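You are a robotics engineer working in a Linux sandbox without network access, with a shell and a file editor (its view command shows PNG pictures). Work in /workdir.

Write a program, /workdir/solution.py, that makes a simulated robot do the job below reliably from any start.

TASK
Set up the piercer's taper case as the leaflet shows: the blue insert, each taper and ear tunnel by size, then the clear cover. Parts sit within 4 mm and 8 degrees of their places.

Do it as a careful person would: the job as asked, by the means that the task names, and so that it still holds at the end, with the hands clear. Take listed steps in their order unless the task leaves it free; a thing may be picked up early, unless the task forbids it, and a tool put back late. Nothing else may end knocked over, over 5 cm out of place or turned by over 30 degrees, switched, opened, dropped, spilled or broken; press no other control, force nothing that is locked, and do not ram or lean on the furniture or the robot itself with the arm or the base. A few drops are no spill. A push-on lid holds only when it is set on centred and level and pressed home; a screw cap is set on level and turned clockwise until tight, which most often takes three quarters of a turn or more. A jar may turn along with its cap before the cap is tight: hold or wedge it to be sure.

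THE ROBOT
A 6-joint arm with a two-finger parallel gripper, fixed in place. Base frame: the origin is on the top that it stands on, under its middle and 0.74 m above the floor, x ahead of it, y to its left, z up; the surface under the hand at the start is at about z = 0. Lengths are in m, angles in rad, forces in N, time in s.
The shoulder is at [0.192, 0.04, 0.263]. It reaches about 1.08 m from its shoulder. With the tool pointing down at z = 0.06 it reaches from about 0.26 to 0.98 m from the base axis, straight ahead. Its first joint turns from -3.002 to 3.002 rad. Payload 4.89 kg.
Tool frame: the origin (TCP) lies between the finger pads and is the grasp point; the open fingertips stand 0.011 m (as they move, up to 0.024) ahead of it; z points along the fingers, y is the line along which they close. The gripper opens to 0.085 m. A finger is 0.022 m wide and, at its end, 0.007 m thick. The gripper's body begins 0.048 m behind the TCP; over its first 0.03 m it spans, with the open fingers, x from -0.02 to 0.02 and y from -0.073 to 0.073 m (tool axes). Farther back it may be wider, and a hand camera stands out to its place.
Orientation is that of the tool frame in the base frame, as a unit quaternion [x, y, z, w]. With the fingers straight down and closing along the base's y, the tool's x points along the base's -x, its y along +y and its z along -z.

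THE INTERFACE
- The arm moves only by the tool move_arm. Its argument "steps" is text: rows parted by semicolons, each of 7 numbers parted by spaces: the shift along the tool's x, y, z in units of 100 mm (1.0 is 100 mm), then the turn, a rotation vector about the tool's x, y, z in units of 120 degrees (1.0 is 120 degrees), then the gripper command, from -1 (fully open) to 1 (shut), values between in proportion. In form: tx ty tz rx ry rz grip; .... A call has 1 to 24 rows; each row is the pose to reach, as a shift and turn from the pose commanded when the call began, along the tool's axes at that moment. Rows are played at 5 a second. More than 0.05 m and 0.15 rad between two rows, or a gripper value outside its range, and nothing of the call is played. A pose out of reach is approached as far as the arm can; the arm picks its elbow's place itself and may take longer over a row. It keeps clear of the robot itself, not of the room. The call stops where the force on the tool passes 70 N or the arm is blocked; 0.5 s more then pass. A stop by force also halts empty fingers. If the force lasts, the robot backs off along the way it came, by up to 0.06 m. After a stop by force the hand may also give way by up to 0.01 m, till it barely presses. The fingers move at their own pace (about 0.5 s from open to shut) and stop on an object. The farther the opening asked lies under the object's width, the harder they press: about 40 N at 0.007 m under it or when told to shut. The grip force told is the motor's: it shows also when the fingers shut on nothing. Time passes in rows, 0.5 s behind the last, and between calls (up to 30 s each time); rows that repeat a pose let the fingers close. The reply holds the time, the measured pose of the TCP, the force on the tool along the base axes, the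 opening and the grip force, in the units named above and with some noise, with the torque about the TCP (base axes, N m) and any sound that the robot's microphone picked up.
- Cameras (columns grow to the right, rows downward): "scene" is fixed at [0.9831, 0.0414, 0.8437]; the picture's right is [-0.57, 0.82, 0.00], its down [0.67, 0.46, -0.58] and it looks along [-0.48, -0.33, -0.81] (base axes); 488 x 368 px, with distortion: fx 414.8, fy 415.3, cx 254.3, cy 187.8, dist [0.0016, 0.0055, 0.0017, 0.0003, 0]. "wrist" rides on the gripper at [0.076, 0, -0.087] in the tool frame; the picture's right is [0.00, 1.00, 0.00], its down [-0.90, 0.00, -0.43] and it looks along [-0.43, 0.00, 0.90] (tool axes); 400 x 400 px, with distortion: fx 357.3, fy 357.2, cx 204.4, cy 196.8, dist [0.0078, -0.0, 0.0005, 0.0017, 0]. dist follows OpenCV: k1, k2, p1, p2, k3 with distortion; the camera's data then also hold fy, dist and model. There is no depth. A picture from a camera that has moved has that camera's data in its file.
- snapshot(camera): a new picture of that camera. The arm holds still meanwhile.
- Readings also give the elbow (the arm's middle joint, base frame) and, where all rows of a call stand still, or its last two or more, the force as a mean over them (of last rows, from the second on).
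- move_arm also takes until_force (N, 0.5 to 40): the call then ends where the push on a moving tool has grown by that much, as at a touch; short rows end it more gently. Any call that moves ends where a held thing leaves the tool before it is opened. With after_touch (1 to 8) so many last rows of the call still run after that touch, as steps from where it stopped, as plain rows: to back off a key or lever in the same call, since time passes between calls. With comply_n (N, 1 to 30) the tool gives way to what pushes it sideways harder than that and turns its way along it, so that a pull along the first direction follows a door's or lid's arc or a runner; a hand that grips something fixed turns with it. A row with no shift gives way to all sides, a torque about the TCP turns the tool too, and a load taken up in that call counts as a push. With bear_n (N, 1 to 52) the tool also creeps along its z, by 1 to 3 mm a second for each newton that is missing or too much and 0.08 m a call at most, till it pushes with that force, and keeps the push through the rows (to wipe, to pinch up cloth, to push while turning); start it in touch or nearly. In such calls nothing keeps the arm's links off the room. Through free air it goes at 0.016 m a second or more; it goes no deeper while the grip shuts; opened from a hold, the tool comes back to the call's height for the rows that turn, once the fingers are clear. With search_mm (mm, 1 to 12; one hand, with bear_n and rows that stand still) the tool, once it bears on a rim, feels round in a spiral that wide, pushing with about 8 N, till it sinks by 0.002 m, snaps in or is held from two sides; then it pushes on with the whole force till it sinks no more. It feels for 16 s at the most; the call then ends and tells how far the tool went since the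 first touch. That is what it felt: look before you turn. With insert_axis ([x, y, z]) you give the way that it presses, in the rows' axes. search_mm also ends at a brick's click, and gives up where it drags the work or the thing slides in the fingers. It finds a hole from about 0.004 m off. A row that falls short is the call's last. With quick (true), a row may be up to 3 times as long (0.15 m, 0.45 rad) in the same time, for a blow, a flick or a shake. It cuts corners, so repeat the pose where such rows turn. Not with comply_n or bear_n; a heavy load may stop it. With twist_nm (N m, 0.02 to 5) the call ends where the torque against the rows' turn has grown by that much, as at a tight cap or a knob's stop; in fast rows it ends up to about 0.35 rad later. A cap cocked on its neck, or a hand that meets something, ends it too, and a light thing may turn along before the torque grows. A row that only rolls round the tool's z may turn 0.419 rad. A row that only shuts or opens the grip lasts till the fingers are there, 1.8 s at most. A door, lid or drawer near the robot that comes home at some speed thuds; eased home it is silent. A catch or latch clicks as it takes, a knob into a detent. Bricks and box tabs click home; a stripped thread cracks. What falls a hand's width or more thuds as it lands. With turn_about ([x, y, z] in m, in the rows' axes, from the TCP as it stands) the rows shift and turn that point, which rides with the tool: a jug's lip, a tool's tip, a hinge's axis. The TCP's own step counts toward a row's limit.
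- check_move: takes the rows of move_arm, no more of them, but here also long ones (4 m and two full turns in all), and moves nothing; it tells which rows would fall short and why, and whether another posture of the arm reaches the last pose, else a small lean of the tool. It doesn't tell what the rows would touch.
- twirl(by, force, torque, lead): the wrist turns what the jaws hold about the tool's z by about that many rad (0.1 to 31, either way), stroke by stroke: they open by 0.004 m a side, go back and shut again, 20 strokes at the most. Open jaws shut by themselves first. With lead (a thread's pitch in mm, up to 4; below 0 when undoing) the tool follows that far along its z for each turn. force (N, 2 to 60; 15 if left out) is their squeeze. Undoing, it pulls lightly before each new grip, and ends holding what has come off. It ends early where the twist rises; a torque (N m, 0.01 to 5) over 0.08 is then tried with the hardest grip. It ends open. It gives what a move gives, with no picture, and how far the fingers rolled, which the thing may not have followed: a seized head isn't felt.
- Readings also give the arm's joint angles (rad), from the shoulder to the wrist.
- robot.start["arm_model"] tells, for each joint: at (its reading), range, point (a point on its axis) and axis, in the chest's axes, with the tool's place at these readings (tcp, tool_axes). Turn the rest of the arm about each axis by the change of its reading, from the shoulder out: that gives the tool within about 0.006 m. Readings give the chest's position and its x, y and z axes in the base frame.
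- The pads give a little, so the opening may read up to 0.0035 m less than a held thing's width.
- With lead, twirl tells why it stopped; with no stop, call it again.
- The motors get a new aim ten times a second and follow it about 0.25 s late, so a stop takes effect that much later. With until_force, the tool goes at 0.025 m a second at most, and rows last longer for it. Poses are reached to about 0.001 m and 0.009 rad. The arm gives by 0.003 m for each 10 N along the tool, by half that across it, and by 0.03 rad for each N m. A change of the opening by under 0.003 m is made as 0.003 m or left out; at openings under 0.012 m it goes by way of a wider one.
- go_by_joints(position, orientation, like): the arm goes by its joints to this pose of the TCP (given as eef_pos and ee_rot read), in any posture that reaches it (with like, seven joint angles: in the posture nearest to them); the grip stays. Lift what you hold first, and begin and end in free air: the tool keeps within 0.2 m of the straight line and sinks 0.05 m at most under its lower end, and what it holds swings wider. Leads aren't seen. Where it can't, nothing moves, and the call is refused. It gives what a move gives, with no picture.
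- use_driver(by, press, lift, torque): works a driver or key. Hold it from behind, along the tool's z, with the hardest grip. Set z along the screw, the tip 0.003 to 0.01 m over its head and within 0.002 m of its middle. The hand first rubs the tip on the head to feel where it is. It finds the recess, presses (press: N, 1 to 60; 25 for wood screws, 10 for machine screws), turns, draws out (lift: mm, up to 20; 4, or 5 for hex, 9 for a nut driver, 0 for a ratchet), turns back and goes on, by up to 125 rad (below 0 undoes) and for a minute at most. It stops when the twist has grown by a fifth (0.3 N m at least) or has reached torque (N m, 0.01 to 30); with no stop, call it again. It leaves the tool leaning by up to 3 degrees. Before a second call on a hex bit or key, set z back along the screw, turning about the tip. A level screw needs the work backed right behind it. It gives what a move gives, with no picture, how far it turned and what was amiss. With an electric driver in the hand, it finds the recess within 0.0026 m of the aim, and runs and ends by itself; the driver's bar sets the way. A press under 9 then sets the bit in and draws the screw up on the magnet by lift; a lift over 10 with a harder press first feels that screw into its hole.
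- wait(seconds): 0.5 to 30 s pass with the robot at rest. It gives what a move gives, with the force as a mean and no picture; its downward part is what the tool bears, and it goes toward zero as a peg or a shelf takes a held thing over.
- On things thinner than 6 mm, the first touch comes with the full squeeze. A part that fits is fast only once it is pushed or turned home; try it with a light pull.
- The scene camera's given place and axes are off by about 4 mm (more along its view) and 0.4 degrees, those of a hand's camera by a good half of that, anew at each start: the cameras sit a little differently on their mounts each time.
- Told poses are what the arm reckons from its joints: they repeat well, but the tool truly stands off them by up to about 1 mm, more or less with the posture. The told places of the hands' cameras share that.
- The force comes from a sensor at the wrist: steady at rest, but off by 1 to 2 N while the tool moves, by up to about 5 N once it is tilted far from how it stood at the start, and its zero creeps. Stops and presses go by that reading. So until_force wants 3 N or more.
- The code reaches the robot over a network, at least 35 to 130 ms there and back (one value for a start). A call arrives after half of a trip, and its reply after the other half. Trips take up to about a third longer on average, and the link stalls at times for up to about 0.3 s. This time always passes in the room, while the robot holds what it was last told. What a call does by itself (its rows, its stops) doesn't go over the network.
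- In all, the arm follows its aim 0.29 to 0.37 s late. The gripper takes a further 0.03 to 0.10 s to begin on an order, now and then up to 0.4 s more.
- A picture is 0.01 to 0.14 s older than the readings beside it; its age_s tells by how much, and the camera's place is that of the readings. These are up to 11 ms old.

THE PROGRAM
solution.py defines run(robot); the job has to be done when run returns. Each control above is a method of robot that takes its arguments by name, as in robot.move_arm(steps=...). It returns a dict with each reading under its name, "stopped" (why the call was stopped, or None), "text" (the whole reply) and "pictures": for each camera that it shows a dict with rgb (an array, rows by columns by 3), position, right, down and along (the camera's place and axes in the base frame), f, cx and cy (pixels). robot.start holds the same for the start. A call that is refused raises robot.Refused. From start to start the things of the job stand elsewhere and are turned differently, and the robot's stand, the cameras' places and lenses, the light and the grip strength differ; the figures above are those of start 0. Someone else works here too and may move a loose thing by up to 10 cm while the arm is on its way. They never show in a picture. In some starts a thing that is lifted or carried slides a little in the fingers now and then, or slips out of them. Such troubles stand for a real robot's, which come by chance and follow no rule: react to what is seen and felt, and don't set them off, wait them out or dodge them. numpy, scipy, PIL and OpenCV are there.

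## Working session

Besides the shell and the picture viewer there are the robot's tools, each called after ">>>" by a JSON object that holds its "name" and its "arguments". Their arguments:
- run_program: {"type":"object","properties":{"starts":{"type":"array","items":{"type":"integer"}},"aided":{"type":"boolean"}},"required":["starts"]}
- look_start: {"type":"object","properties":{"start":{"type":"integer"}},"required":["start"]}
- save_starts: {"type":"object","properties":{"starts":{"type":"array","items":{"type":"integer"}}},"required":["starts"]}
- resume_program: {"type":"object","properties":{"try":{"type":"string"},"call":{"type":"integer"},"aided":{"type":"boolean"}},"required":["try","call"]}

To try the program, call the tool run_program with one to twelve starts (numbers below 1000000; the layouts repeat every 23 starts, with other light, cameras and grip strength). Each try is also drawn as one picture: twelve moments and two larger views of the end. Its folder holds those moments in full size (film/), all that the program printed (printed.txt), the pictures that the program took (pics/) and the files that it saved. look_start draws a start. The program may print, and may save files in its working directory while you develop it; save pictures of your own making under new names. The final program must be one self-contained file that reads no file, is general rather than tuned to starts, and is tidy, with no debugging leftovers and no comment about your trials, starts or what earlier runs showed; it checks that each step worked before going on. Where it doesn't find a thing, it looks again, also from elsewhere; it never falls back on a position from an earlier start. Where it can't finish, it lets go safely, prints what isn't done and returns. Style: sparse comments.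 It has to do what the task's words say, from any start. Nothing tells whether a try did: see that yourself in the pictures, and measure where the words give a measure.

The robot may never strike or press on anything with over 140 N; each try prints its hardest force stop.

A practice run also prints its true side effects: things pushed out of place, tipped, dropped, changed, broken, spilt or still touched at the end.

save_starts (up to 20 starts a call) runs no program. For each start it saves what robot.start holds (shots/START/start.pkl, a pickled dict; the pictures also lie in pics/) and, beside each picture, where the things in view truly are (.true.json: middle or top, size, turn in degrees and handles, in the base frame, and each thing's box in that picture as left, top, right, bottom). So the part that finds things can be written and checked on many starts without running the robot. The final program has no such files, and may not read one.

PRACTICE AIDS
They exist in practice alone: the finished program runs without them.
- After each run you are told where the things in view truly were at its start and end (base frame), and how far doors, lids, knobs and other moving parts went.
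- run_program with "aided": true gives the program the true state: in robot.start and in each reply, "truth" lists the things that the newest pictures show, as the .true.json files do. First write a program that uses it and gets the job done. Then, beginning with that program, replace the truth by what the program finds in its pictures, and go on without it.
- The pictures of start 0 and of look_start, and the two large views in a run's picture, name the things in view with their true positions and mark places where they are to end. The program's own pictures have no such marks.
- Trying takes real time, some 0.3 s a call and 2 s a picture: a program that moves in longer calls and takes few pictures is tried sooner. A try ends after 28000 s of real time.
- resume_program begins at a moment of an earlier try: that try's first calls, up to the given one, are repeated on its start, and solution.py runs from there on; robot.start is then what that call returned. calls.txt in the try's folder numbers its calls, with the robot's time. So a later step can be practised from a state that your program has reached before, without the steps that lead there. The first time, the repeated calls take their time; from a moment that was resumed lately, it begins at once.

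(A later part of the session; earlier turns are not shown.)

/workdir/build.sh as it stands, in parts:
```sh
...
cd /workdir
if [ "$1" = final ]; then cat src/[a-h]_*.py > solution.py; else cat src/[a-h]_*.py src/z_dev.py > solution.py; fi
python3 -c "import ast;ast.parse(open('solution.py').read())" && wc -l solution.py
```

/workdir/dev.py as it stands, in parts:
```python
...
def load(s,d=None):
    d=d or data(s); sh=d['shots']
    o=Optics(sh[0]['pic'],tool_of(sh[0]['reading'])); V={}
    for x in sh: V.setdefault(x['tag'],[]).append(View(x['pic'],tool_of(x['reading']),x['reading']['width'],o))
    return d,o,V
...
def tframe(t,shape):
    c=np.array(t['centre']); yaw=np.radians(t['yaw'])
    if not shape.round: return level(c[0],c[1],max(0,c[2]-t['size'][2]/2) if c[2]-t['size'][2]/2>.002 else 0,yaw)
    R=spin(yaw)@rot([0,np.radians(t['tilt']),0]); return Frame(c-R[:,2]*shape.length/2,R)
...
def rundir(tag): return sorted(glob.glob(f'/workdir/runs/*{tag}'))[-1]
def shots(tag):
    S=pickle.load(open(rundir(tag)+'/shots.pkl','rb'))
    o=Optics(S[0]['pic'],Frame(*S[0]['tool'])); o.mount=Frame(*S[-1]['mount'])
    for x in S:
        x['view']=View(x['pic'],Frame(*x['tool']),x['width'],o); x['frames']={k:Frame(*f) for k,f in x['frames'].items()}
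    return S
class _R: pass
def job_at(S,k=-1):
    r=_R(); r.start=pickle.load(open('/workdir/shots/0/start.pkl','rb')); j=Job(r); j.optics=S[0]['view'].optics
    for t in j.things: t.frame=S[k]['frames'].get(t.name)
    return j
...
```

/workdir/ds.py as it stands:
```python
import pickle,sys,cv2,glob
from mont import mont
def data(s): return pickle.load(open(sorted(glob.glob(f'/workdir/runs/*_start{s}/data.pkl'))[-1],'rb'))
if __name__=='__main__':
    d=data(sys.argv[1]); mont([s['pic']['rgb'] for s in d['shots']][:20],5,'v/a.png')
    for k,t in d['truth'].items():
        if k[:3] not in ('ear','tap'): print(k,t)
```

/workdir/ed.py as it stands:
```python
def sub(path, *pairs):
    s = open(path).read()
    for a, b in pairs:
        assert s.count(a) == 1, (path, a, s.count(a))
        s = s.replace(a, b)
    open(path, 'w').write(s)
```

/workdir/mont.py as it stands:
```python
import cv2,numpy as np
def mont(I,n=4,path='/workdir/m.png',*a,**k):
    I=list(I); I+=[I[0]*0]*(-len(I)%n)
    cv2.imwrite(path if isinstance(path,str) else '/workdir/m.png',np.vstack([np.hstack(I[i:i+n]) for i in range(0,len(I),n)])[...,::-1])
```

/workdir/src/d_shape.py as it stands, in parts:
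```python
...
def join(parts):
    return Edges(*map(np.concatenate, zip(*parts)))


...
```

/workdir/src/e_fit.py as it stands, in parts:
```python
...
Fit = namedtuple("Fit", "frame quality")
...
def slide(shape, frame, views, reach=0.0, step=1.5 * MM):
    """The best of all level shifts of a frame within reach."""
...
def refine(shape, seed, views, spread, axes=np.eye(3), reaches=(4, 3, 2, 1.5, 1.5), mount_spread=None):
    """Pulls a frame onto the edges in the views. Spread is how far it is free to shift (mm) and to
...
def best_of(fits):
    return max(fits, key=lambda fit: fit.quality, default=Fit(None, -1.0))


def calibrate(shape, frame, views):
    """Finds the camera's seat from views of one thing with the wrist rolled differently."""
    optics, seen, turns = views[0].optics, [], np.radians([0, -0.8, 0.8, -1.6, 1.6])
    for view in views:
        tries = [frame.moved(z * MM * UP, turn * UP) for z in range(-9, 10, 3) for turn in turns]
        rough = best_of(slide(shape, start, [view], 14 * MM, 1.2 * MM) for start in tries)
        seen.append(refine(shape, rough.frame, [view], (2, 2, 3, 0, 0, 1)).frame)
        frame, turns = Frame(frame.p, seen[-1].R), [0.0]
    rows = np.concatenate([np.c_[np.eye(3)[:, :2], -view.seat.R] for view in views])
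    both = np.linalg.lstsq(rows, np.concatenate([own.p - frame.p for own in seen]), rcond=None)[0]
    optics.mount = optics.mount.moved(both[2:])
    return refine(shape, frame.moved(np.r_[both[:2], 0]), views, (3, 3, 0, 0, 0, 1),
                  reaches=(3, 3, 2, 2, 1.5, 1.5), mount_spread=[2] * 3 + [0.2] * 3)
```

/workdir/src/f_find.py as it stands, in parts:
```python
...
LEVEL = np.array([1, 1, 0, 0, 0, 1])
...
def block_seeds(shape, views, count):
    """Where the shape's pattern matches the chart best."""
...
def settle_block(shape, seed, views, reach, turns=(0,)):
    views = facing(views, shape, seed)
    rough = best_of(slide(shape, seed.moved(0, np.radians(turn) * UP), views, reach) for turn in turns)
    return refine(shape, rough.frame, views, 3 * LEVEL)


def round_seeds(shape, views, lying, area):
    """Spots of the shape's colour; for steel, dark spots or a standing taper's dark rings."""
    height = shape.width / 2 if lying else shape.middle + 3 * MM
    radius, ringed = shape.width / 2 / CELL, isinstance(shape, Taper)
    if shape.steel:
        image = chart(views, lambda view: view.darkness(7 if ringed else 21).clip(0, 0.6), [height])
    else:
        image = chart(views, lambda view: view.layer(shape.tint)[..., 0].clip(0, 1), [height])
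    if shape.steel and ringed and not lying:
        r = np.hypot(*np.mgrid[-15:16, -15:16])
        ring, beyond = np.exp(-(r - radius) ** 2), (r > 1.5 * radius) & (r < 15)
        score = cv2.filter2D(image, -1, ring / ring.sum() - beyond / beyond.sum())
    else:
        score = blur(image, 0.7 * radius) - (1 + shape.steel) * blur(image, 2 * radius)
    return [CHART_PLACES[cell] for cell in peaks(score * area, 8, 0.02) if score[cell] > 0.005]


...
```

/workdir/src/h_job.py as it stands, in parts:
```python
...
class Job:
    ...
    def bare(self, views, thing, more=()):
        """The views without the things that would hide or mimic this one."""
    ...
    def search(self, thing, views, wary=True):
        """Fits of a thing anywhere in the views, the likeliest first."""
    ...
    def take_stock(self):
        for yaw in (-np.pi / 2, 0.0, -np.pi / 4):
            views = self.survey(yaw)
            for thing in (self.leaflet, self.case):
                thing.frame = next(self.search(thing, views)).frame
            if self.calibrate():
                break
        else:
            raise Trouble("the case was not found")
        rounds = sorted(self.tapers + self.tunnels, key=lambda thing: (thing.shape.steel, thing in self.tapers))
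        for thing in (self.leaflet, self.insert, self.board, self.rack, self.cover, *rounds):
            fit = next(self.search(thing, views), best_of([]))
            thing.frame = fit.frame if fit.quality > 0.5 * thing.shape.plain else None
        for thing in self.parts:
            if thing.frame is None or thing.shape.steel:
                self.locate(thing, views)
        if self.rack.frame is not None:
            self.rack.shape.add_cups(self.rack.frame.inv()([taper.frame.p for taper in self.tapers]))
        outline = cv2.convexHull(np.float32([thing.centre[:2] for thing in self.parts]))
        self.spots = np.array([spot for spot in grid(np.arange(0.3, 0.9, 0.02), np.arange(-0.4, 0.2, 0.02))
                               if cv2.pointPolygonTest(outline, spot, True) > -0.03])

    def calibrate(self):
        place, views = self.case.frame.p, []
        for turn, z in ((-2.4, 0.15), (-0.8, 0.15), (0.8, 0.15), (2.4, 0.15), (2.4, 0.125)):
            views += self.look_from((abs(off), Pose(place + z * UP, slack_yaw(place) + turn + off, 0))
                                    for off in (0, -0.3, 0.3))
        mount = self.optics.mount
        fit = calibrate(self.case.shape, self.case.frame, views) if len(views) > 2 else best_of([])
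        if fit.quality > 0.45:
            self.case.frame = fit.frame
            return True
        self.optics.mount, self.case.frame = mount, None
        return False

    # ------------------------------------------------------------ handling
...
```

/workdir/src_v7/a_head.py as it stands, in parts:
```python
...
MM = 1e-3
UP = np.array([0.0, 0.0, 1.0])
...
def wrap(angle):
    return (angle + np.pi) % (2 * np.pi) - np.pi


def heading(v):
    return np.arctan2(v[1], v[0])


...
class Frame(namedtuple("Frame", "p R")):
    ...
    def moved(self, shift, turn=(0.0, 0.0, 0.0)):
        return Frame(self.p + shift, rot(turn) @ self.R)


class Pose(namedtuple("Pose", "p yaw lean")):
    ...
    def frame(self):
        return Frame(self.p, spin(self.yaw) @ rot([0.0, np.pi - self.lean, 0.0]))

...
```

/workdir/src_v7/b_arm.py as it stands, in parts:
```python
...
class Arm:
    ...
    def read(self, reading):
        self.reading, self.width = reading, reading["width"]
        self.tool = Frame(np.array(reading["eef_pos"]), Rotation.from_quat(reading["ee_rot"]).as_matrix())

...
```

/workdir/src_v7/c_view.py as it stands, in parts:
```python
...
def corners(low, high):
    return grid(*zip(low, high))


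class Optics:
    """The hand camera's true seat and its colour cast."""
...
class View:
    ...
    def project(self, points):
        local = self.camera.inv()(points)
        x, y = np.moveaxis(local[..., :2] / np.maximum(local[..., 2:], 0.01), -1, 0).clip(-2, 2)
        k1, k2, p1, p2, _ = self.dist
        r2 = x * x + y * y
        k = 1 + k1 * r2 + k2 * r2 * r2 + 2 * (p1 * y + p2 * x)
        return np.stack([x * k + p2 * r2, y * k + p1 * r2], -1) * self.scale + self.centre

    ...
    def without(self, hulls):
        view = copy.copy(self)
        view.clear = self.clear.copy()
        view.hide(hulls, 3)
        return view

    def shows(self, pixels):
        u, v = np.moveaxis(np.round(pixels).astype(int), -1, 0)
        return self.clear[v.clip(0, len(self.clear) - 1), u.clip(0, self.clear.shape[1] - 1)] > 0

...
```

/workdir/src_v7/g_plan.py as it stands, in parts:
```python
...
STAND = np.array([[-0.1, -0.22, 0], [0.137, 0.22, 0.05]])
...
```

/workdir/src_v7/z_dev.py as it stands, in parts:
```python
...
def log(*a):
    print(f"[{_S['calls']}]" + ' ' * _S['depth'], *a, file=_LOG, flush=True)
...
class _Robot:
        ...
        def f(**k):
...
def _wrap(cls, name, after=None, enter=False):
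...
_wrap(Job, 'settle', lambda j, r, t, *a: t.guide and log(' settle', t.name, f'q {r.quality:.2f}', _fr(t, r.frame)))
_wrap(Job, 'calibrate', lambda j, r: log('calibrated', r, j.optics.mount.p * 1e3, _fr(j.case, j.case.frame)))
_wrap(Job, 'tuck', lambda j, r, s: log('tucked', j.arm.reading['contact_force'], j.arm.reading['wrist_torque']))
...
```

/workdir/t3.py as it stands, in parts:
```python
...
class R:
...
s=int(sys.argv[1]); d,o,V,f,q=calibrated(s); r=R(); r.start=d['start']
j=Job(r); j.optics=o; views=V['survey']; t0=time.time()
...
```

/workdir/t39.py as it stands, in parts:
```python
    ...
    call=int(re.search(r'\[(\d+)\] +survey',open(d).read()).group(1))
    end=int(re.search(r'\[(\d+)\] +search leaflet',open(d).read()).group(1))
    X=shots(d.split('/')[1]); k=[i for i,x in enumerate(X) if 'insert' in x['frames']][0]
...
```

View /workdir/m.png

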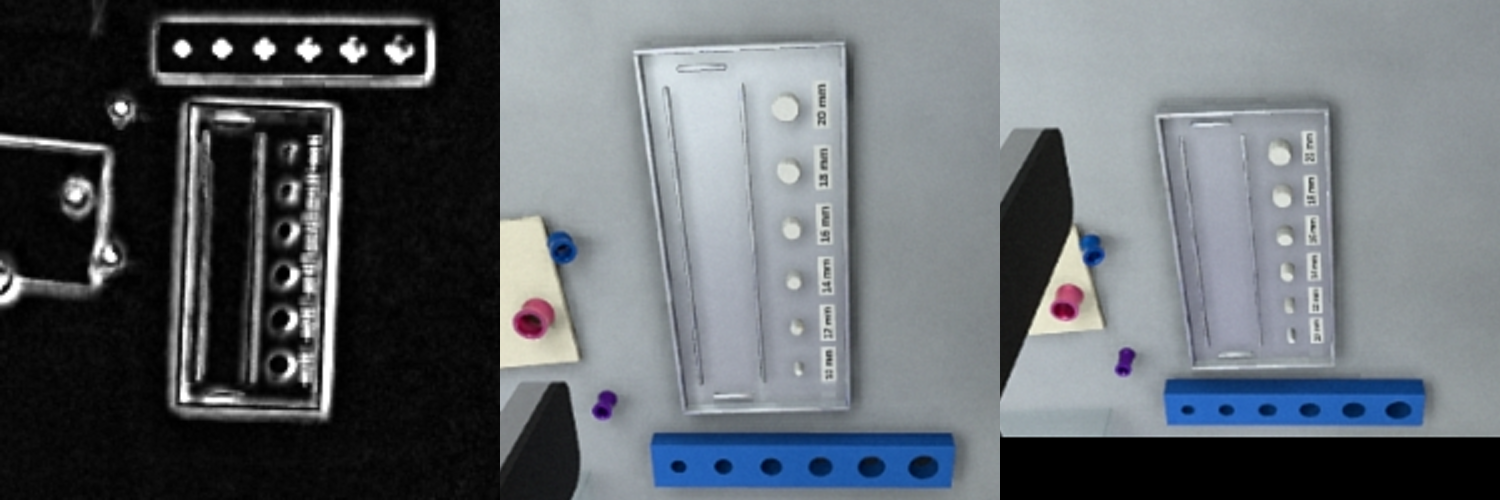

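```bash
cd /workdir && python3 - <<'EOF'
from ed import sub
sub('src/f_find.py',
('''def round_seeds(''','''def rough_fits(shape, views):
    """Fits for a camera whose seat is not yet known, so that each view has to be taken by itself."""
    for seed in block_seeds(shape, views, 5):
        fullest = sorted(views, key=lambda view: -view.shows(view.project(seed(shape.skin))).mean())[:3]
        for flip in (0, np.pi):
            fits = [settle_block(shape, seed.moved(0, flip * UP), [view], 13 * MM, (-1.5, 0, 1.5)) for view in fullest]
            yield Fit(best_of(fits).frame, np.mean([fit.quality for fit in fits]))


def round_seeds('''))
EOF
cat > t42.py <<'EOF'
from dev import *
import re
for d in sorted(sum([glob.glob(f'runs/{t}_*/log.txt') for t in sys.argv[1:]],[])):
    end=int(re.search(r'\[(\d+)\] +search leaflet',open(d).read()).group(1))
    S=pickle.load(open(d.replace('log.txt','shots.pkl'),'rb')); S=[x for x in S if x['call']<=end]
    o=Optics(S[0]['pic'],Frame(*S[0]['tool'])); o.mount=Frame(*S[0]['mount'])
    V=[View(x['pic'],Frame(*x['tool']),x['width'],o) for x in S]
    r=_R(); r.start=pickle.load(open('/workdir/shots/0/start.pkl','rb')); j=Job(r); j.optics=o
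    j.leaflet.frame=next(j.search(j.leaflet,V)).frame; C=j.case.shape; f=tframe(S[-1]['truth']['case'],C)
    t0=time.time(); fits=sorted(rough_fits(C,[v.without([j.leaflet.hull,corners(*STAND)]) for v in V]),key=lambda f:-f.quality)
    print(d[5:17],f'{time.time()-t0:.1f}s',' | '.join(f'{x.quality:.2f} e{np.linalg.norm(x.frame.p-f.p)*1e3:.0f} {np.degrees(wrap(heading(x.frame.R[:,0])-heading(f.R[:,0]))):.1f}' for x in fits[:3]),flush=True)
EOF
(python3 t42.py 036 023 > o1.txt &  python3 t42.py 037 028 > o2.txt; wait); cat o1.txt o2.txt
```

```text
Traceback (most recent call last):
  File "/workdir/t42.py", line 8, in <module>
    r=_R(); r.start=pickle.load(open('/workdir/shots/0/start.pkl','rb')); j=Job(r); j.optics=o
      ^^
NameError: name '_R' is not defined
Traceback (most recent call last):
  File "/workdir/t42.py", line 8, in <module>
    r=_R(); r.start=pickle.load(open('/workdir/shots/0/start.pkl','rb')); j=Job(r); j.optics=o
      ^^
NameError: name '_R' is not defined
```

```bash
cd /workdir && sed -i 's/^import re$/import re\nfrom dev import _R/' t42.py && (python3 t42.py 036 023 > o1.txt &  python3 t42.py 037 028 > o2.txt; wait); cat o1.txt o2.txt | cut -c1-80
```

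```text
023_start70/ 3.4s 0.49 e4 0.5 | 0.35 e37 0.6 | 0.35 e34 0.5
023_start73/ 3.4s 0.62 e4 -0.4 | 0.43 e34 -0.4 | 0.42 e35 -0.4
023_start76/ 3.4s 0.34 e6 -0.1 | 0.30 e29 -0.0 | 0.26 e42 -0.0
023_start78/ 3.4s 0.48 e7 -0.2 | 0.41 e38 -0.1 | 0.40 e36 -0.2
023_start79/ 3.4s 0.60 e4 -0.2 | 0.43 e39 -0.1 | 0.38 e33 -0.2
023_start80/ 3.4s 0.55 e2 0.2 | 0.36 e38 0.2 | 0.35 e35 0.3
023_start82/ 3.3s 0.59 e7 -0.4 | 0.44 e38 -0.4 | 0.39 e35 -0.4
023_start83/ 3.4s 0.45 e2 0.1 | 0.38 e71 -0.0 | 0.29 e4 -179.8
023_start87/ 3.3s 0.53 e5 0.3 | 0.35 e37 0.4 | 0.33 e34 0.3
023_start88/ 3.3s 0.59 e4 0.0 | 0.40 e31 0.0 | 0.39 e40 0.0
023_start89/ 3.4s 0.37 e3 0.2 | 0.30 e31 0.3 | 0.28 e39 0.2
023_start90/ 3.4s 0.66 e3 0.1 | 0.45 e33 0.0 | 0.34 e38 0.1
036_start139 3.3s 0.40 e3 0.4 | 0.35 e38 0.5 | 0.29 e73 0.5
036_start140 3.3s 0.71 e2 0.2 | 0.50 e36 0.2 | 0.42 e35 0.3
036_start141 3.3s 0.71 e4 -0.0 | 0.51 e37 0.1 | 0.50 e33 0.1
036_start142 3.4s 0.55 e3 -0.2 | 0.43 e38 -0.1 | 0.36 e34 -0.1
036_start143 3.5s 0.57 e2 0.3 | 0.43 e34 0.3 | 0.37 e36 0.3
036_start144 3.6s 0.62 e3 -0.3 | 0.45 e35 -0.5 | 0.45 e36 -0.2
036_start145 3.5s 0.61 e2 -0.3 | 0.45 e36 -0.4 | 0.41 e35 -0.3
036_start146 3.6s 0.63 e2 -0.1 | 0.46 e36 -0.1 | 0.43 e35 -0.1
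036_start147 3.5s 0.60 e2 0.1 | 0.46 e35 0.1 | 0.43 e38 -0.0
036_start148 3.5s 0.48 e4 -0.1 | 0.35 e34 -0.0 | 0.33 e37 -0.1
036_start149 3.5s 0.55 e3 0.2 | 0.40 e36 0.2 | 0.36 e37 0.2
036_start150 3.4s 0.44 e7 -0.4 | 0.34 e38 -0.4 | 0.33 e34 -0.5
028_start100 3.4s 0.64 e2 0.2 | 0.47 e37 0.2 | 0.43 e34 0.1
028_start101 3.2s 0.39 e6 -0.3 | 0.36 e39 -0.1 | 0.30 e31 -0.2
028_start102 3.3s 0.56 e4 -0.4 | 0.42 e36 -0.3 | 0.36 e36 -0.4
028_start103 3.2s 0.60 e2 0.0 | 0.42 e33 0.1 | 0.41 e38 0.1
028_start92/ 3.2s 0.69 e1 0.3 | 0.48 e37 0.2 | 0.42 e35 0.3
028_start93/ 3.4s 0.45 e4 0.3 | 0.39 e37 0.3 | 0.29 e70 0.5
028_start94/ 3.3s 0.64 e4 0.5 | 0.57 e41 0.5 | 0.45 e32 0.6
028_start95/ 3.3s 0.67 e3 -0.1 | 0.48 e31 -0.1 | 0.44 e38 0.0
028_start96/ 3.2s 0.42 e4 -0.1 | 0.33 e37 -0.2 | 0.33 e32 -0.1
028_start97/ 3.4s 0.44 e0 -0.2 | 0.38 e36 -0.2 | 0.31 e36 -0.1
028_start98/ 3.4s 0.60 e2 0.1 | 0.51 e35 0.1 | 0.45 e36 -0.2
028_start99/ 3.4s 0.57 e1 -0.1 | 0.43 e36 -0.2 | 0.39 e35 -0.2
037_start151 3.4s 0.72 e3 -0.7 | 0.50 e33 -0.7 | 0.44 e38 -0.7
037_start152 3.4s 0.63 e4 0.4 | 0.42 e39 0.4 | 0.41 e32 0.4
037_start153 3.3s 0.38 e4 0.3 | 0.36 e39 0.3 | 0.29 e31 0.3
037_start154 3.5s 0.55 e2 0.2 | 0.37 e35 0.2 | 0.32 e36 0.3
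037_start155 3.5s 0.55 e5 0.4 | 0.41 e35 0.5 | 0.41 e36 0.5
037_start156 3.6s 0.45 e0 0.3 | 0.31 e37 0.2 | 0.29 e36 0.3
037_start157 3.6s 0.56 e3 -0.2 | 0.44 e37 -0.1 | 0.33 e35 -0.2
037_start158 3.6s 0.68 e3 0.5 | 0.44 e34 0.6 | 0.44 e38 0.7
037_start159 3.6s 0.58 e2 0.0 | 0.43 e34 0.1 | 0.40 e38 0.0
037_start160 3.6s 0.65 e0 -0.1 | 0.49 e36 -0.0 | 0.43 e35 -0.2
037_start161 3.5s 0.63 e5 0.3 | 0.46 e35 0.4 | 0.43 e36 0.3
037_start162 3.3s 0.47 e5 0.5 | 0.39 e41 0.8 | 0.32 e32 0.5
```

```bash
cd /workdir && python3 - <<'EOF'
from ed import sub
sub('src/e_fit.py',
('''    """Finds the camera's seat from views of one thing with the wrist rolled differently."""
    optics, seen, turns = views[0].optics, [], np.radians([0, -0.8, 0.8, -1.6, 1.6])
''','''    """A thing's fit and the camera's seat, from views with the wrist rolled differently."""
    optics, seen, turns = views[0].optics, [], np.radians([0, -0.8, 0.8, -1.6, 1.6])
    told = optics.mount
'''),
('''    optics.mount = optics.mount.moved(both[2:])
    return refine(shape, frame.moved(np.r_[both[:2], 0]), views, (3, 3, 0, 0, 0, 1),
                  reaches=(3, 3, 2, 2, 1.5, 1.5), mount_spread=[2] * 3 + [0.2] * 3)
''','''    optics.mount = told.moved(both[2:])
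    fit = refine(shape, frame.moved(np.r_[both[:2], 0]), views, (3, 3, 0, 0, 0, 1),
                 reaches=(3, 3, 2, 2, 1.5, 1.5), mount_spread=[2] * 3 + [0.2] * 3)
    mount, optics.mount = optics.mount, told
    return fit, mount
'''))
sub('src/h_job.py',
('''            for thing in (self.leaflet, self.case):
                thing.frame = next(self.search(thing, views)).frame
            if self.calibrate():
                break
''','''            self.leaflet.frame = next(self.search(self.leaflet, views)).frame
            if self.calibrate(views):
                break
'''),
('''    def calibrate(self):
        place, views = self.case.frame.p, []
''','''    def calibrate(self, survey):
        """Finds the case, and by it the camera's seat; tells whether that worked."""
        survey = [view.without([self.leaflet.hull, corners(*STAND)]) for view in survey]
        guesses = sorted(rough_fits(self.case.shape, survey), key=lambda fit: -fit.quality)[:3]
        place, views = guesses[0].frame.p, []
'''),
('''        mount = self.optics.mount
        fit = calibrate(self.case.shape, self.case.frame, views) if len(views) > 2 else best_of([])
        if fit.quality > 0.45:
            self.case.frame = fit.frame
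            return True
        self.optics.mount, self.case.frame = mount, None
        return False
''','''        if len(views) < 3:
            return False
        fit, mount = max((calibrate(self.case.shape, guess.frame, views) for guess in guesses),
                         key=lambda result: result[0].quality)
        if fit.quality > 0.45:
            self.case.frame, self.optics.mount = fit.frame, mount
        return fit.quality > 0.45
'''))
sub('src/z_dev.py',("_wrap(Job, 'calibrate', lambda j, r: ","_wrap(Job, 'calibrate', lambda j, r, s: "))
EOF
cat > t43.py <<'EOF'
from dev import *
import re
from dev import _R
for tag in sys.argv[1:]:
    d=rundir(tag)+'/log.txt'; txt=open(d).read()
    end=int(re.search(r'\[(\d+)\] +search leaflet',txt).group(1)); cal=int(re.search(r'\[(\d+)\] +calibrated',txt).group(1))
    S=pickle.load(open(d.replace('log.txt','shots.pkl'),'rb')); S=[x for x in S if x['call']<=cal]
    o=Optics(S[0]['pic'],Frame(*S[0]['tool'])); o.mount=Frame(*S[0]['mount'])
    V=[View(x['pic'],Frame(*x['tool']),x['width'],o) for x in S]; W=V[-5:]; V=V[:-5]
    r=_R(); r.start=pickle.load(open('/workdir/shots/0/start.pkl','rb')); j=Job(r); j.optics=o
    j.leaflet.frame=next(j.search(j.leaflet,V)).frame; C=j.case.shape; f=tframe(S[-1]['truth']['case'],C)
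    fits=sorted(rough_fits(C,[v.without([j.leaflet.hull,corners(*STAND)]) for v in V]),key=lambda f:-f.quality)
    t0=time.time(); R=[calibrate(C,x.frame,W) for x in fits[:3]]
    print(tag,f'{time.time()-t0:.1f}s',' | '.join(f'{x.quality:.2f} e{np.linalg.norm(x.frame.p-f.p)*1e3:.1f} {(m.p-o.mount.p)*1e3}' for x,m in R),flush=True)
EOF
(python3 t43.py 037_start153 023_start76 023_start89 028_start101 036_start139 > o1.txt &  python3 t43.py 028_start94 028_start97 028_start96 036_start150 037_start156 > o2.txt; wait); cat o1.txt o2.txt
```

```text
037_start153 8.2s 0.71 e0.9 [-2.23  2.64 -5.29] | 0.42 e36.1 [-2.47  3.14 -5.21] | 0.52 e35.3 [-2.46  2.94 -5.48]
023_start76 8.1s 0.66 e0.3 [ 0.85  4.72 -2.45] | 0.46 e35.9 [ 0.74  4.44 -2.8 ] | 0.44 e36.2 [ 0.84  4.1  -2.99]
023_start89 7.9s 0.73 e1.1 [-0.58  1.93 -3.88] | 0.50 e35.2 [-0.62  1.65 -4.28] | 0.50 e36.9 [-0.63  1.78 -4.47]
028_start101 8.2s 0.60 e0.5 [ 1.41  2.84 -2.11] | 0.36 e35.6 [ 1.27  3.41 -1.99] | 0.39 e35.5 [ 1.4   3.18 -2.27]
036_start139 8.8s 0.67 e0.4 [ 2.12  1.91 -3.49] | 0.43 e35.8 [ 2.14  2.18 -3.6 ] | 0.33 e69.3 [ 2.14  2.27 -3.72]
028_start94 8.6s 0.75 e0.3 [-2.17 -0.17  6.14] | 0.54 e34.9 [-2.37 -0.24  5.46] | 0.51 e35.4 [-2.64  0.11  5.8 ]
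028_start97 8.6s 0.74 e0.8 [ 1.4  -0.15  5.86] | 0.55 e35.3 [ 0.72 -0.28  5.44] | 0.49 e35.8 [1.06 0.01 5.69]
028_start96 8.1s 0.60 e1.0 [ 0.41 -1.42 -3.89] | 0.07 e34.4 [ 1.09 -0.69 -3.54] | 0.39 e34.8 [ 0.56 -1.9  -3.77]
036_start150 8.0s 0.75 e0.2 [ 2.62  1.48 -5.19] | 0.50 e36.1 [ 3.28  1.38 -5.58] | 0.52 e35.8 [ 3.08  1.17 -6.01]
037_start156 8.3s 0.67 e0.4 [-0.03 -0.31 -0.41] | 0.45 e36.0 [-0.31 -0.49 -0.32] | 0.44 e36.2 [-0.2  -0.56 -0.53]
```

```bash
cd /workdir && python3 - <<'EOF'
import re,glob,pickle,numpy as np
np.set_printoptions(precision=0,suppress=True)
n=0
for d in sorted(glob.glob('runs/0[23]*/log.txt')):
    if not re.search('/(020|023|028|036|037)_',d): continue
    n+=1
    S=pickle.load(open(d.replace('log.txt','shots.pkl'),'rb')); last={}; held=set(); first=True
    for x in S:
        if x.get('load'): held.add(x['load'])
        for k,t in x['truth'].items():
            if k in last and k not in held:
                dd=np.subtract(t['centre'],last[k]['centre'])*1e3
                if np.linalg.norm(dd)>9:
                    R=np.radians(last[k]['yaw']); print(d[5:17],x['call'],k,np.array([dd[0]*np.cos(R)+dd[1]*np.sin(R),-dd[0]*np.sin(R)+dd[1]*np.cos(R),dd[2]]),'turn',(t['yaw']-last[k]['yaw']+180)%360-180,x['stack'][-3:])
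            last[k]=t
print(n)
EOF
```

```text
020_start15/ 47 twine reel [  10. -110.    0.] turn 40.0 ['verify', 'look_from', 'look']
020_start15/ 162 14 mm taper [270.  -1. -36.] turn -64.0 ['inspect', 'look_from', 'look']
020_start15/ 184 14 mm taper [ 58. -54.   0.] turn -6.0 ['new', 'pick', 'look']
020_start15/ 221 14 mm taper [ -4. -20.  30.] turn -111.0 ['inspect', 'look_from', 'look']
020_start15/ 395 12 mm ear tunnel [ 154. -150.   -2.] turn 90.0 ['inspect', 'look_from', 'look']
020_start15/ 546 20 mm ear tunnel [-263.  -73.   -4.] turn -3.0 ['inspect', 'look_from', 'look']
020_start16/ 46 twine reel [63. 91.  0.] turn -40.0 ['verify', 'look_from', 'look']
020_start16/ 84 twine reel [  10. -110.    0.] turn 40.0 ['verify', 'look_from', 'look']
020_start16/ 333 12 mm ear tunnel [ 137. -240.    0.] turn -31.0 ['inspect', 'look_from', 'look']
020_start16/ 421 twine reel [63. 91.  0.] turn -40.0 ['verify', 'look_from', 'look']
020_start16/ 451 twine reel [  10. -110.    0.] turn 40.0 ['verify', 'look_from', 'look']
020_start16/ 495 20 mm ear tunnel [-25. 286.  -5.] turn -110.0 ['inspect', 'look_from', 'look']
020_start17/ 47 twine reel [  10. -110.    0.] turn 40.0 ['verify', 'look_from', 'look']
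020_start17/ 372 16 mm ear tunnel [157.  -8.   2.] turn -134.0 ['inspect', 'look_from', 'look']
020_start17/ 372 20 mm ear tunnel [5. 9. 0.] turn -15.0 ['inspect', 'look_from', 'look']
020_start17/ 423 16 mm ear tunnel [ 57. 197.  -1.] turn 47.0 ['inspect', 'look_from', 'look']
020_start17/ 443 18 mm ear tunnel [-181.  -93.   -3.] turn 58.0 ['inspect', 'look_from', 'look']
020_start2/l 113 twine reel [63. 91.  0.] turn -40.0 ['verify', 'look_from', 'look']
020_start2/l 144 twine reel [  10. -110.    0.] turn 40.0 ['verify', 'look_from', 'look']
020_start2/l 300 twine reel [63. 91.  0.] turn -40.0 ['verify', 'look_from', 'look']
020_start2/l 303 twine reel [  10. -110.    0.] turn 40.0 ['new', 'pick', 'look']
020_start2/l 330 twine reel [63. 91.  0.] turn -40.0 ['verify', 'look_from', 'look']
020_start2/l 354 twine reel [  10. -110.    0.] turn 40.0 ['inspect', 'look_from', 'look']
020_start2/l 360 twine reel [63. 91.  0.] turn -40.0 ['verify', 'look_from', 'look']
020_start2/l 363 twine reel [  10. -110.    0.] turn 40.0 ['new', 'pick', 'look']
020_start2/l 391 twine reel [63. 91.  0.] turn -40.0 ['verify', 'look_from', 'look']
020_start2/l 394 twine reel [  10. -110.    0.] turn 40.0 ['new', 'pick', 'look']
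020_start2/l 421 twine reel [63. 91.  0.] turn -40.0 ['verify', 'look_from', 'look']
020_start2/l 472 twine reel [  10. -110.    0.] turn 40.0 ['bring', 'sight', 'look']
020_start22/ 193 14 mm taper [ -64. -339.  -36.] turn -119.0 ['inspect', 'look_from', 'look']
020_start22/ 229 14 mm taper [-172.  356.    0.] turn 166.0 ['inspect', 'look_from', 'look']
020_start22/ 253 14 mm taper [-1. 13. 30.] turn 101.0 ['inspect', 'look_from', 'look']
020_start22/ 461 14 mm ear tunnel [ 57. -11.   0.] turn 1.0 ['new', 'pick', 'look']
020_start22/ 526 16 mm ear tunnel [ -74. -191.   -5.] turn 84.0 ['inspect', 'look_from', 'look']
020_start22/ 570 16 mm ear tunnel [ 50. 191.   0.] turn 50.0 ['inspect', 'look_from', 'look']
020_start23/ 299 twine reel [63. 91.  0.] turn -40.0 ['verify', 'look_from', 'look']
020_start23/ 302 twine reel [  10. -110.    0.] turn 40.0 ['new', 'pick', 'look']
020_start23/ 331 twine reel [63. 91.  0.] turn -40.0 ['verify', 'look_from', 'look']
020_start23/ 377 16 mm ear tunnel [-340.  231.   -3.] turn 61.0 ['inspect', 'look_from', 'look']
020_start23/ 409 twine reel [  10. -110.    0.] turn 40.0 ['inspect', 'look_from', 'look']
020_start23/ 415 twine reel [63. 91.  0.] turn -40.0 ['verify', 'look_from', 'look']
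020_start23/ 430 twine reel [  10. -110.    0.] turn 40.0 ['inspect', 'look_from', 'look']
020_start23/ 445 twine reel [63. 91.  0.] turn -40.0 ['verify', 'look_from', 'look']
020_start23/ 509 twine reel [  10. -110.    0.] turn 40.0 ['inspect', 'look_from', 'look']
020_start23/ 511 twine reel [63. 91.  0.] turn -40.0 ['inspect', 'look_from', 'look']
020_start23/ 523 cover [ 1. 12.  0.] turn -2.0 ['inspect', 'look_from', 'look']
020_start23/ 535 twine reel [  10. -110.    0.] turn 40.0 ['inspect', 'look_from', 'look']
020_start23/ 537 twine reel [63. 91.  0.] turn -40.0 ['inspect', 'look_from', 'look']
020_start23/ 550 twine reel [  10. -110.    0.] turn 40.0 ['bring', 'sight', 'look']
020_start25/ 47 twine reel [  10. -110.    0.] turn 40.0 ['verify', 'look_from', 'look']
020_start25/ 363 16 mm ear tunnel [40. 55.  0.] turn -1.0 ['new', 'pick', 'look']
020_start28/ 377 16 mm ear tunnel [ 11. 291.  -1.] turn 111.0 ['inspect', 'look_from', 'look']
020_start28/ 428 18 mm ear tunnel [ 38. 103.  -3.] turn 154.0 ['inspect', 'look_from', 'look']
020_start29/ 423 18 mm ear tunnel [ 119. -102.   -4.] turn 57.0 ['inspect', 'look_from', 'look']
020_start8/l 47 twine reel [  10. -110.    0.] turn 40.0 ['verify', 'look_from', 'look']
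020_start8/l 50 insert [ 66. -11.   0.] turn 0.0 ['new', 'pick', 'look']
020_start8/l 183 14 mm taper [322. -61. -30.] turn 53.0 ['inspect', 'look_from', 'look']
020_start8/l 197 twine reel [63. 91.  0.] turn -40.0 ['survey', 'look_from', 'look']
020_start8/l 222 twine reel [  10. -110.    0.] turn 40.0 ['survey', 'look_from', 'look']
020_start8/l 269 14 mm taper [  61. -155.    0.] turn 121.0 ['inspect', 'look_from', 'look']
020_start8/l 301 14 mm taper [-2. 38. 24.] turn -1.0 ['inspect', 'look_from', 'look']
020_start8/l 508 14 mm ear tunnel [ 107. -190.    8.] turn 154.0 ['inspect', 'look_from', 'look']
023_start70/ 313 12 mm ear tunnel [-186.  -79.    1.] turn 93.0 ['inspect', 'look_from', 'look']
023_start70/ 395 16 mm ear tunnel [-216.   81.   11.] turn 114.0 ['inspect', 'look_from', 'look']
023_start70/ 444 18 mm ear tunnel [124.  75.  -3.] turn 38.0 ['inspect', 'look_from', 'look']
023_start76/ 440 18 mm ear tunnel [ 75. -91.  -4.] turn -115.0 ['inspect', 'look_from', 'look']
023_start76/ 493 20 mm ear tunnel [   3. -144.    0.] turn -91.0 ['inspect', 'look_from', 'look']
023_start76/ 582 20 mm ear tunnel [60. 32.  0.] turn 27.0 ['inspect', 'look_from', 'look']
023_start76/ 949 twine reel [63. 91.  0.] turn -40.0 ['survey', 'look_from', 'look']
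023_start76/ 951 twine reel [  10. -110.    0.] turn 40.0 ['survey', 'look_from', 'look']
023_start78/ 268 20 mm taper [303. -17.  31.] turn 126.0 ['inspect', 'look_from', 'look']
023_start78/ 316 10 mm ear tunnel [-135.   28.   -6.] turn 8.0 ['inspect', 'look_from', 'look']
023_start79/ 53 insert [  3. -62.   0.] turn 0.0 ['new', 'pick', 'look']
023_start80/ 47 twine reel [  10. -110.    0.] turn 40.0 ['verify', 'look_from', 'look']
023_start80/ 399 18 mm ear tunnel [ 41. -53.   0.] turn -3.0 ['new', 'pick', 'look']
023_start82/ 50 insert [-42. -38.   0.] turn 0.0 ['new', 'pick', 'look']
023_start82/ 430 18 mm ear tunnel [ -48. -211.   -4.] turn -15.0 ['inspect', 'look_from', 'look']
023_start87/ 60 twine reel [  10. -110.    0.] turn 40.0 ['survey', 'look_from', 'look']
023_start87/ 103 insert [ 16. -61.   0.] turn 0.0 ['new', 'pick', 'look']
023_start87/ 431 14 mm ear tunnel [  97. -262.    7.] turn -74.0 ['inspect', 'look_from', 'look']
023_start87/ 487 16 mm ear tunnel [ 133. -111.   -3.] turn -120.0 ['inspect', 'look_from', 'look']
023_start87/ 542 18 mm ear tunnel [-74.  93.  -3.] turn -92.0 ['inspect', 'look_from', 'look']
023_start88/ 168 14 mm taper [341.  79.  -6.] turn -53.0 ['inspect', 'look_from', 'look']
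023_start89/ 48 twine reel [63. 91.  0.] turn -40.0 ['inspect', 'look_from', 'look']
023_start89/ 50 twine reel [  10. -110.    0.] turn 40.0 ['inspect', 'look_from', 'look']
023_start89/ 272 twine reel [63. 91.  0.] turn -40.0 ['verify', 'look_from', 'look']
023_start89/ 275 twine reel [  10. -110.    0.] turn 40.0 ['new', 'pick', 'look']
023_start89/ 348 14 mm ear tunnel [ 308. -118.   -3.] turn 2.0 ['inspect', 'look_from', 'look']
023_start89/ 458 twine reel [63. 91.  0.] turn -40.0 ['new', 'pick', 'look']
023_start89/ 471 20 mm ear tunnel [-407.   -8.   -4.] turn 97.0 ['inspect', 'look_from', 'look']
023_start89/ 471 twine reel [  10. -110.    0.] turn 40.0 ['inspect', 'look_from', 'look']
023_start89/ 516 twine reel [63. 91.  0.] turn -40.0 ['inspect', 'look_from', 'look']
023_start89/ 518 twine reel [  10. -110.    0.] turn 40.0 ['inspect', 'look_from', 'look']
028_start100 46 twine reel [  10. -110.    0.] turn 40.0 ['verify', 'look_from', 'look']
028_start100 345 14 mm ear tunnel [ 105. -191.    0.] turn 156.0 ['inspect', 'look_from', 'look']
028_start101 306 20 mm taper [303. -17.  31.] turn 96.0 ['inspect', 'look_from', 'look']
028_start103 46 twine reel [  10. -110.    0.] turn 40.0 ['verify', 'look_from', 'look']
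028_start92/ 374 16 mm ear tunnel [-62. 286.  -3.] turn 63.0 ['inspect', 'look_from', 'look']
028_start93/ 5 twine reel [  10. -110.    0.] turn 40.0 ['survey', 'look_from', 'look']
028_start93/ 157 14 mm taper [122. -50.  11.] turn -42.0 ['inspect', 'look_from', 'look']
028_start93/ 170 twine reel [63. 91.  0.] turn -40.0 ['survey', 'look_from', 'look']
028_start93/ 172 twine reel [  10. -110.    0.] turn 40.0 ['survey', 'look_from', 'look']
028_start93/ 193 twine reel [63. 91.  0.] turn -40.0 ['survey', 'look_from', 'look']
028_start93/ 195 twine reel [  10. -110.    0.] turn 40.0 ['survey', 'look_from', 'look']
028_start93/ 286 twine reel [63. 91.  0.] turn -40.0 ['verify', 'look_from', 'look']
028_start93/ 356 twine reel [  10. -110.    0.] turn 40.0 ['survey', 'look_from', 'look']
028_start93/ 377 twine reel [63. 91.  0.] turn -40.0 ['survey', 'look_from', 'look']
028_start93/ 379 twine reel [  10. -110.    0.] turn 40.0 ['survey', 'look_from', 'look']
028_start93/ 405 twine reel [63. 91.  0.] turn -40.0 ['verify', 'look_from', 'look']
028_start93/ 490 twine reel [  10. -110.    0.] turn 40.0 ['verify', 'look_from', 'look']
028_start93/ 506 12 mm ear tunnel [-187.  -80.    1.] turn 94.0 ['inspect', 'look_from', 'look']
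028_start93/ 536 twine reel [63. 91.  0.] turn -40.0 ['inspect', 'look_from', 'look']
028_start93/ 542 twine reel [  10. -110.    0.] turn 40.0 ['verify', 'look_from', 'look']
028_start93/ 545 twine reel [63. 91.  0.] turn -40.0 ['new', 'pick', 'look']
028_start93/ 569 twine reel [  10. -110.    0.] turn 40.0 ['inspect', 'look_from', 'look']
028_start93/ 571 twine reel [63. 91.  0.] turn -40.0 ['inspect', 'look_from', 'look']
028_start93/ 573 twine reel [  10. -110.    0.] turn 40.0 ['verify', 'look_from', 'look']
028_start93/ 576 twine reel [63. 91.  0.] turn -40.0 ['new', 'pick', 'look']
028_start93/ 588 16 mm ear tunnel [-217.   80.   -1.] turn 115.0 ['inspect', 'look_from', 'look']
028_start93/ 594 twine reel [  10. -110.    0.] turn 40.0 ['verify', 'look_from', 'look']
028_start93/ 618 twine reel [63. 91.  0.] turn -40.0 ['inspect', 'look_from', 'look']
028_start93/ 624 twine reel [  10. -110.    0.] turn 40.0 ['verify', 'look_from', 'look']
028_start93/ 637 18 mm ear tunnel [124.  75.  -3.] turn 39.0 ['inspect', 'look_from', 'look']
028_start93/ 709 twine reel [63. 91.  0.] turn -40.0 ['survey', 'look_from', 'look']
028_start93/ 711 twine reel [  10. -110.    0.] turn 40.0 ['survey', 'look_from', 'look']
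028_start93/ 758 twine reel [63. 91.  0.] turn -40.0 ['survey', 'look_from', 'look']
028_start93/ 760 twine reel [  10. -110.    0.] turn 40.0 ['survey', 'look_from', 'look']
028_start93/ 827 twine reel [63. 91.  0.] turn -40.0 ['new', 'pick', 'look']
028_start94/ 301 12 mm ear tunnel [59. 13.  0.] turn -1.0 ['new', 'pick', 'look']
028_start96/ 50 insert [82. 29.  0.] turn -1.0 ['new', 'pick', 'look']
028_start96/ 219 16 mm taper [328. -95. -17.] turn 90.0 ['inspect', 'look_from', 'look']
028_start96/ 252 16 mm taper [-88. -59.  11.] turn 32.0 ['inspect', 'look_from', 'look']
028_start96/ 494 18 mm ear tunnel [-18.  66.   0.] turn -20.0 ['inspect', 'look_from', 'look']
028_start97/ 377 16 mm ear tunnel [ 11. 290.  -1.] turn 109.0 ['inspect', 'look_from', 'look']
028_start97/ 430 18 mm ear tunnel [ 38. 102.  -3.] turn -157.0 ['inspect', 'look_from', 'look']
028_start98/ 4 twine reel [  10. -110.    0.] turn 40.0 ['survey', 'look_from', 'look']
028_start98/ 421 18 mm ear tunnel [ 118. -101.   -4.] turn 55.0 ['inspect', 'look_from', 'look']
028_start98/ 427 twine reel [63. 91.  0.] turn -40.0 ['verify', 'look_from', 'look']
028_start98/ 452 twine reel [  10. -110.    0.] turn 40.0 ['inspect', 'look_from', 'look']
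028_start98/ 493 twine reel [63. 91.  0.] turn -40.0 ['inspect', 'look_from', 'look']
028_start98/ 497 twine reel [  10. -110.    0.] turn 40.0 ['inspect', 'look_from', 'look']
028_start98/ 501 twine reel [63. 91.  0.] turn -40.0 ['new', 'pick', 'look']
028_start98/ 510 cover [114.  27.   0.] turn -25.0 ['inspect', 'look_from', 'look']
028_start98/ 510 twine reel [  10. -110.    0.] turn 40.0 ['inspect', 'look_from', 'look']
028_start99/ 401 18 mm ear tunnel [ 75. -91.  -4.] turn -117.0 ['inspect', 'look_from', 'look']
028_start99/ 455 20 mm ear tunnel [  45. -189.   -3.] turn -148.0 ['inspect', 'look_from', 'look']
036_start139 314 12 mm ear tunnel [-187.  -78.    1.] turn 96.0 ['inspect', 'look_from', 'look']
036_start139 396 16 mm ear tunnel [-216.   80.    4.] turn 113.0 ['inspect', 'look_from', 'look']
036_start139 445 18 mm ear tunnel [122.  75.  -3.] turn 9.0 ['inspect', 'look_from', 'look']
036_start139 701 twine reel [63. 91.  0.] turn -40.0 ['survey', 'look_from', 'look']
036_start139 703 twine reel [  10. -110.    0.] turn 40.0 ['survey', 'look_from', 'look']
036_start140 46 twine reel [  10. -110.    0.] turn 40.0 ['verify', 'look_from', 'look']
036_start141 46 twine reel [  10. -110.    0.] turn 40.0 ['verify', 'look_from', 'look']
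036_start143 378 16 mm ear tunnel [ 10. 290.  -1.] turn 115.0 ['inspect', 'look_from', 'look']
036_start143 429 18 mm ear tunnel [ 38. 105.  -3.] turn 151.0 ['inspect', 'look_from', 'look']
036_start144 423 18 mm ear tunnel [ 118. -101.   -4.] turn 56.0 ['inspect', 'look_from', 'look']
036_start145 417 18 mm ear tunnel [ 74. -90.  -4.] turn -118.0 ['inspect', 'look_from', 'look']
036_start145 471 20 mm ear tunnel [  45. -189.   -3.] turn -150.0 ['inspect', 'look_from', 'look']
036_start146 163 14 mm taper [430. 152.  -6.] turn -114.0 ['inspect', 'look_from', 'look']
036_start146 371 14 mm ear tunnel [ 105. -191.    7.] turn 137.0 ['inspect', 'look_from', 'look']
036_start146 528 cover [-20.  -6.   0.] turn 1.0 ['inspect', 'look_from', 'look']
036_start147 261 20 mm taper [304. -16.  31.] turn 96.0 ['inspect', 'look_from', 'look']
036_start148 5 twine reel [  10. -110.    0.] turn 40.0 ['survey', 'look_from', 'look']
036_start148 458 twine reel [63. 91.  0.] turn -40.0 ['inspect', 'look_from', 'look']
036_start148 462 twine reel [  10. -110.    0.] turn 40.0 ['inspect', 'look_from', 'look']
036_start148 466 twine reel [63. 91.  0.] turn -40.0 ['new', 'pick', 'look']
036_start148 474 twine reel [  10. -110.    0.] turn 40.0 ['bring', 'sight', 'look']
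036_start149 48 twine reel [  10. -110.    0.] turn 40.0 ['verify', 'look_from', 'look']
037_start151 340 cover [74. 34.  0.] turn 0.0 ['inspect', 'look_from', 'look']
037_start151 439 18 mm ear tunnel [-99. 101.  -4.] turn -43.0 ['inspect', 'look_from', 'look']
037_start153 43 twine reel [63. 91.  0.] turn -40.0 ['survey', 'look_from', 'look']
037_start153 45 twine reel [  10. -110.    0.] turn 40.0 ['survey', 'look_from', 'look']
037_start153 141 twine reel [63. 91.  0.] turn -40.0 ['verify', 'look_from', 'look']
037_start153 144 twine reel [  10. -110.    0.] turn 40.0 ['new', 'pick', 'look']
037_start153 178 twine reel [63. 91.  0.] turn -40.0 ['verify', 'look_from', 'look']
037_start153 189 twine reel [  10. -110.    0.] turn 40.0 ['bring', 'sight', 'look']
037_start153 241 twine reel [63. 91.  0.] turn -40.0 ['verify', 'look_from', 'look']
037_start153 362 twine reel [  10. -110.    0.] turn 40.0 ['inspect', 'look_from', 'look']
037_start153 366 twine reel [63. 91.  0.] turn -40.0 ['verify', 'look_from', 'look']
037_start153 369 twine reel [  10. -110.    0.] turn 40.0 ['new', 'pick', 'look']
037_start153 398 twine reel [63. 91.  0.] turn -40.0 ['verify', 'look_from', 'look']
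037_start153 401 twine reel [  10. -110.    0.] turn 40.0 ['new', 'pick', 'look']
037_start153 412 12 mm ear tunnel [ 155. -149.   -2.] turn 92.0 ['inspect', 'look_from', 'look']
037_start153 418 twine reel [63. 91.  0.] turn -40.0 ['verify', 'look_from', 'look']
037_start153 421 twine reel [  10. -110.    0.] turn 40.0 ['new', 'pick', 'look']
037_start153 447 twine reel [63. 91.  0.] turn -40.0 ['inspect', 'look_from', 'look']
037_start153 494 twine reel [  10. -110.    0.] turn 40.0 ['bring', 'sight', 'look']
037_start153 510 twine reel [63. 91.  0.] turn -40.0 ['inspect', 'look_from', 'look']
037_start153 512 twine reel [  10. -110.    0.] turn 40.0 ['inspect', 'look_from', 'look']
037_start153 514 twine reel [63. 91.  0.] turn -40.0 ['verify', 'look_from', 'look']
037_start153 517 twine reel [  10. -110.    0.] turn 40.0 ['new', 'pick', 'look']
037_start153 544 twine reel [63. 91.  0.] turn -40.0 ['verify', 'look_from', 'look']
037_start153 547 twine reel [  10. -110.    0.] turn 40.0 ['new', 'pick', 'look']
037_start153 559 20 mm ear tunnel [-256.  -54.   -4.] turn 53.0 ['inspect', 'look_from', 'look']
037_start153 559 twine reel [63. 91.  0.] turn -40.0 ['inspect', 'look_from', 'look']
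037_start153 563 twine reel [  10. -110.    0.] turn 40.0 ['inspect', 'look_from', 'look']
037_start153 565 twine reel [63. 91.  0.] turn -40.0 ['verify', 'look_from', 'look']
037_start153 576 twine reel [  10. -110.    0.] turn 40.0 ['bring', 'sight', 'look']
037_start153 602 twine reel [63. 91.  0.] turn -40.0 ['inspect', 'look_from', 'look']
037_start153 618 twine reel [  10. -110.    0.] turn 40.0 ['bring', 'sight', 'look']
037_start154 335 12 mm ear tunnel [ 137. -240.    0.] turn -31.0 ['inspect', 'look_from', 'look']
037_start154 497 20 mm ear tunnel [-25. 287.  -5.] turn -112.0 ['inspect', 'look_from', 'look']
037_start155 98 twine reel [  10. -110.    0.] turn 40.0 ['verify', 'look_from', 'look']
037_start155 421 18 mm ear tunnel [-244.    9.   -3.] turn 58.0 ['inspect', 'look_from', 'look']
037_start157 135 twine reel [  10. -110.    0.] turn 40.0 ['verify', 'look_from', 'look']
037_start158 362 14 mm ear tunnel [ 308. -117.   -3.] turn 2.0 ['inspect', 'look_from', 'look']
037_start158 476 20 mm ear tunnel [-149.  228.   -4.] turn 96.0 ['inspect', 'look_from', 'look']
037_start160 216 14 mm taper [ 18. -16.   0.] turn -19.0 ['inspect', 'look_from', 'look']
037_start160 268 twine reel [  10. -110.    0.] turn 40.0 ['verify', 'look_from', 'look']
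037_start161 392 16 mm ear tunnel [-341.  232.   -3.] turn 62.0 ['inspect', 'look_from', 'look']
037_start162 64 insert [ 51. -49.   0.] turn -3.0 ['new', 'pick', 'look']
037_start162 355 12 mm ear tunnel [-184.  -80.    1.] turn 96.0 ['inspect', 'look_from', 'look']
037_start162 437 16 mm ear tunnel [-218.   80.   -1.] turn 114.0 ['inspect', 'look_from', 'look']
037_start162 486 18 mm ear tunnel [123.  75.  -3.] turn 37.0 ['inspect', 'look_from', 'look']
60
```

```bash
cd /workdir && cat > t44.py <<'EOF'
from dev import *
import re
R={}
for d in sorted(glob.glob(f'runs/{sys.argv[1]}_*/log.txt')):
    txt=open(d).read(); X=shots(d.split('/')[1])
    for name in ('insert','cover'):
      for kind,pat in (('pick',r'\] +pick %s.*?\[(\d+)\] +track %s True'%(name,name)),('locate',r'\[(\d+)\] +located %s'%name)):
        m=re.search(pat,txt,re.S)
        if not m: continue
        k=[i for i,x in enumerate(X) if x['call']<=int(m.group(1))][-1]
        j=job_at(X,k); t=getattr(j,name); V=j.bare([x['view'] for x in X[k-(2 if kind=='locate' else 0):k+1]],t)
        f=refine(t.shape,slide(t.shape,tframe(X[k]['truth'][name],t.shape),V,4*MM).frame,V,LEVEL*1.5)
        xs=np.r_[-100:101:2]; q=np.array([slide(t.shape,f.frame.moved(x*MM*f.frame.R[:,0]),V).quality for x in xs])
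        R.setdefault((name,kind),[]).append([f.quality,q[np.abs(xs)>8].max(),q[np.abs(xs)>50].max(),np.median(q[np.abs(xs)>50])])
for k,r in R.items():
    r=np.array(r); print(k,len(r),'mean',r.mean(0),'min',r.min(0),'max',r.max(0),'least margin',(r[:,0]-r[:,1]).min().round(2))
EOF
(python3 t44.py 036 > o1.txt &  python3 t44.py 037 > o2.txt; wait); cat o1.txt o2.txt
```

```text
('insert', 'pick') 12 mean [0.9  0.68 0.58 0.34] min [0.89 0.64 0.52 0.32] max [0.91 0.73 0.65 0.36] least margin 0.18
('insert', 'locate') 12 mean [0.92 0.76 0.6  0.31] min [0.9  0.73 0.56 0.28] max [0.94 0.81 0.67 0.35] least margin 0.1
('cover', 'pick') 12 mean [0.6  0.46 0.26 0.18] min [0.53 0.38 0.24 0.14] max [0.7  0.54 0.29 0.22] least margin 0.09
('cover', 'locate') 12 mean [0.67 0.46 0.24 0.21] min [0.6  0.41 0.21 0.18] max [0.73 0.49 0.26 0.23] least margin 0.18
('insert', 'pick') 11 mean [0.9  0.69 0.6  0.35] min [0.89 0.65 0.51 0.33] max [0.91 0.73 0.66 0.36] least margin 0.18
('insert', 'locate') 11 mean [0.92 0.76 0.61 0.31] min [0.9  0.74 0.56 0.29] max [0.94 0.79 0.66 0.33] least margin 0.12
('cover', 'pick') 11 mean [0.56 0.4  0.24 0.17] min [0.52 0.38 0.18 0.14] max [0.6  0.43 0.3  0.22] least margin 0.12
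('cover', 'locate') 11 mean [0.67 0.46 0.24 0.21] min [0.57 0.4  0.22 0.2 ] max [0.71 0.48 0.28 0.22] least margin 0.18
```

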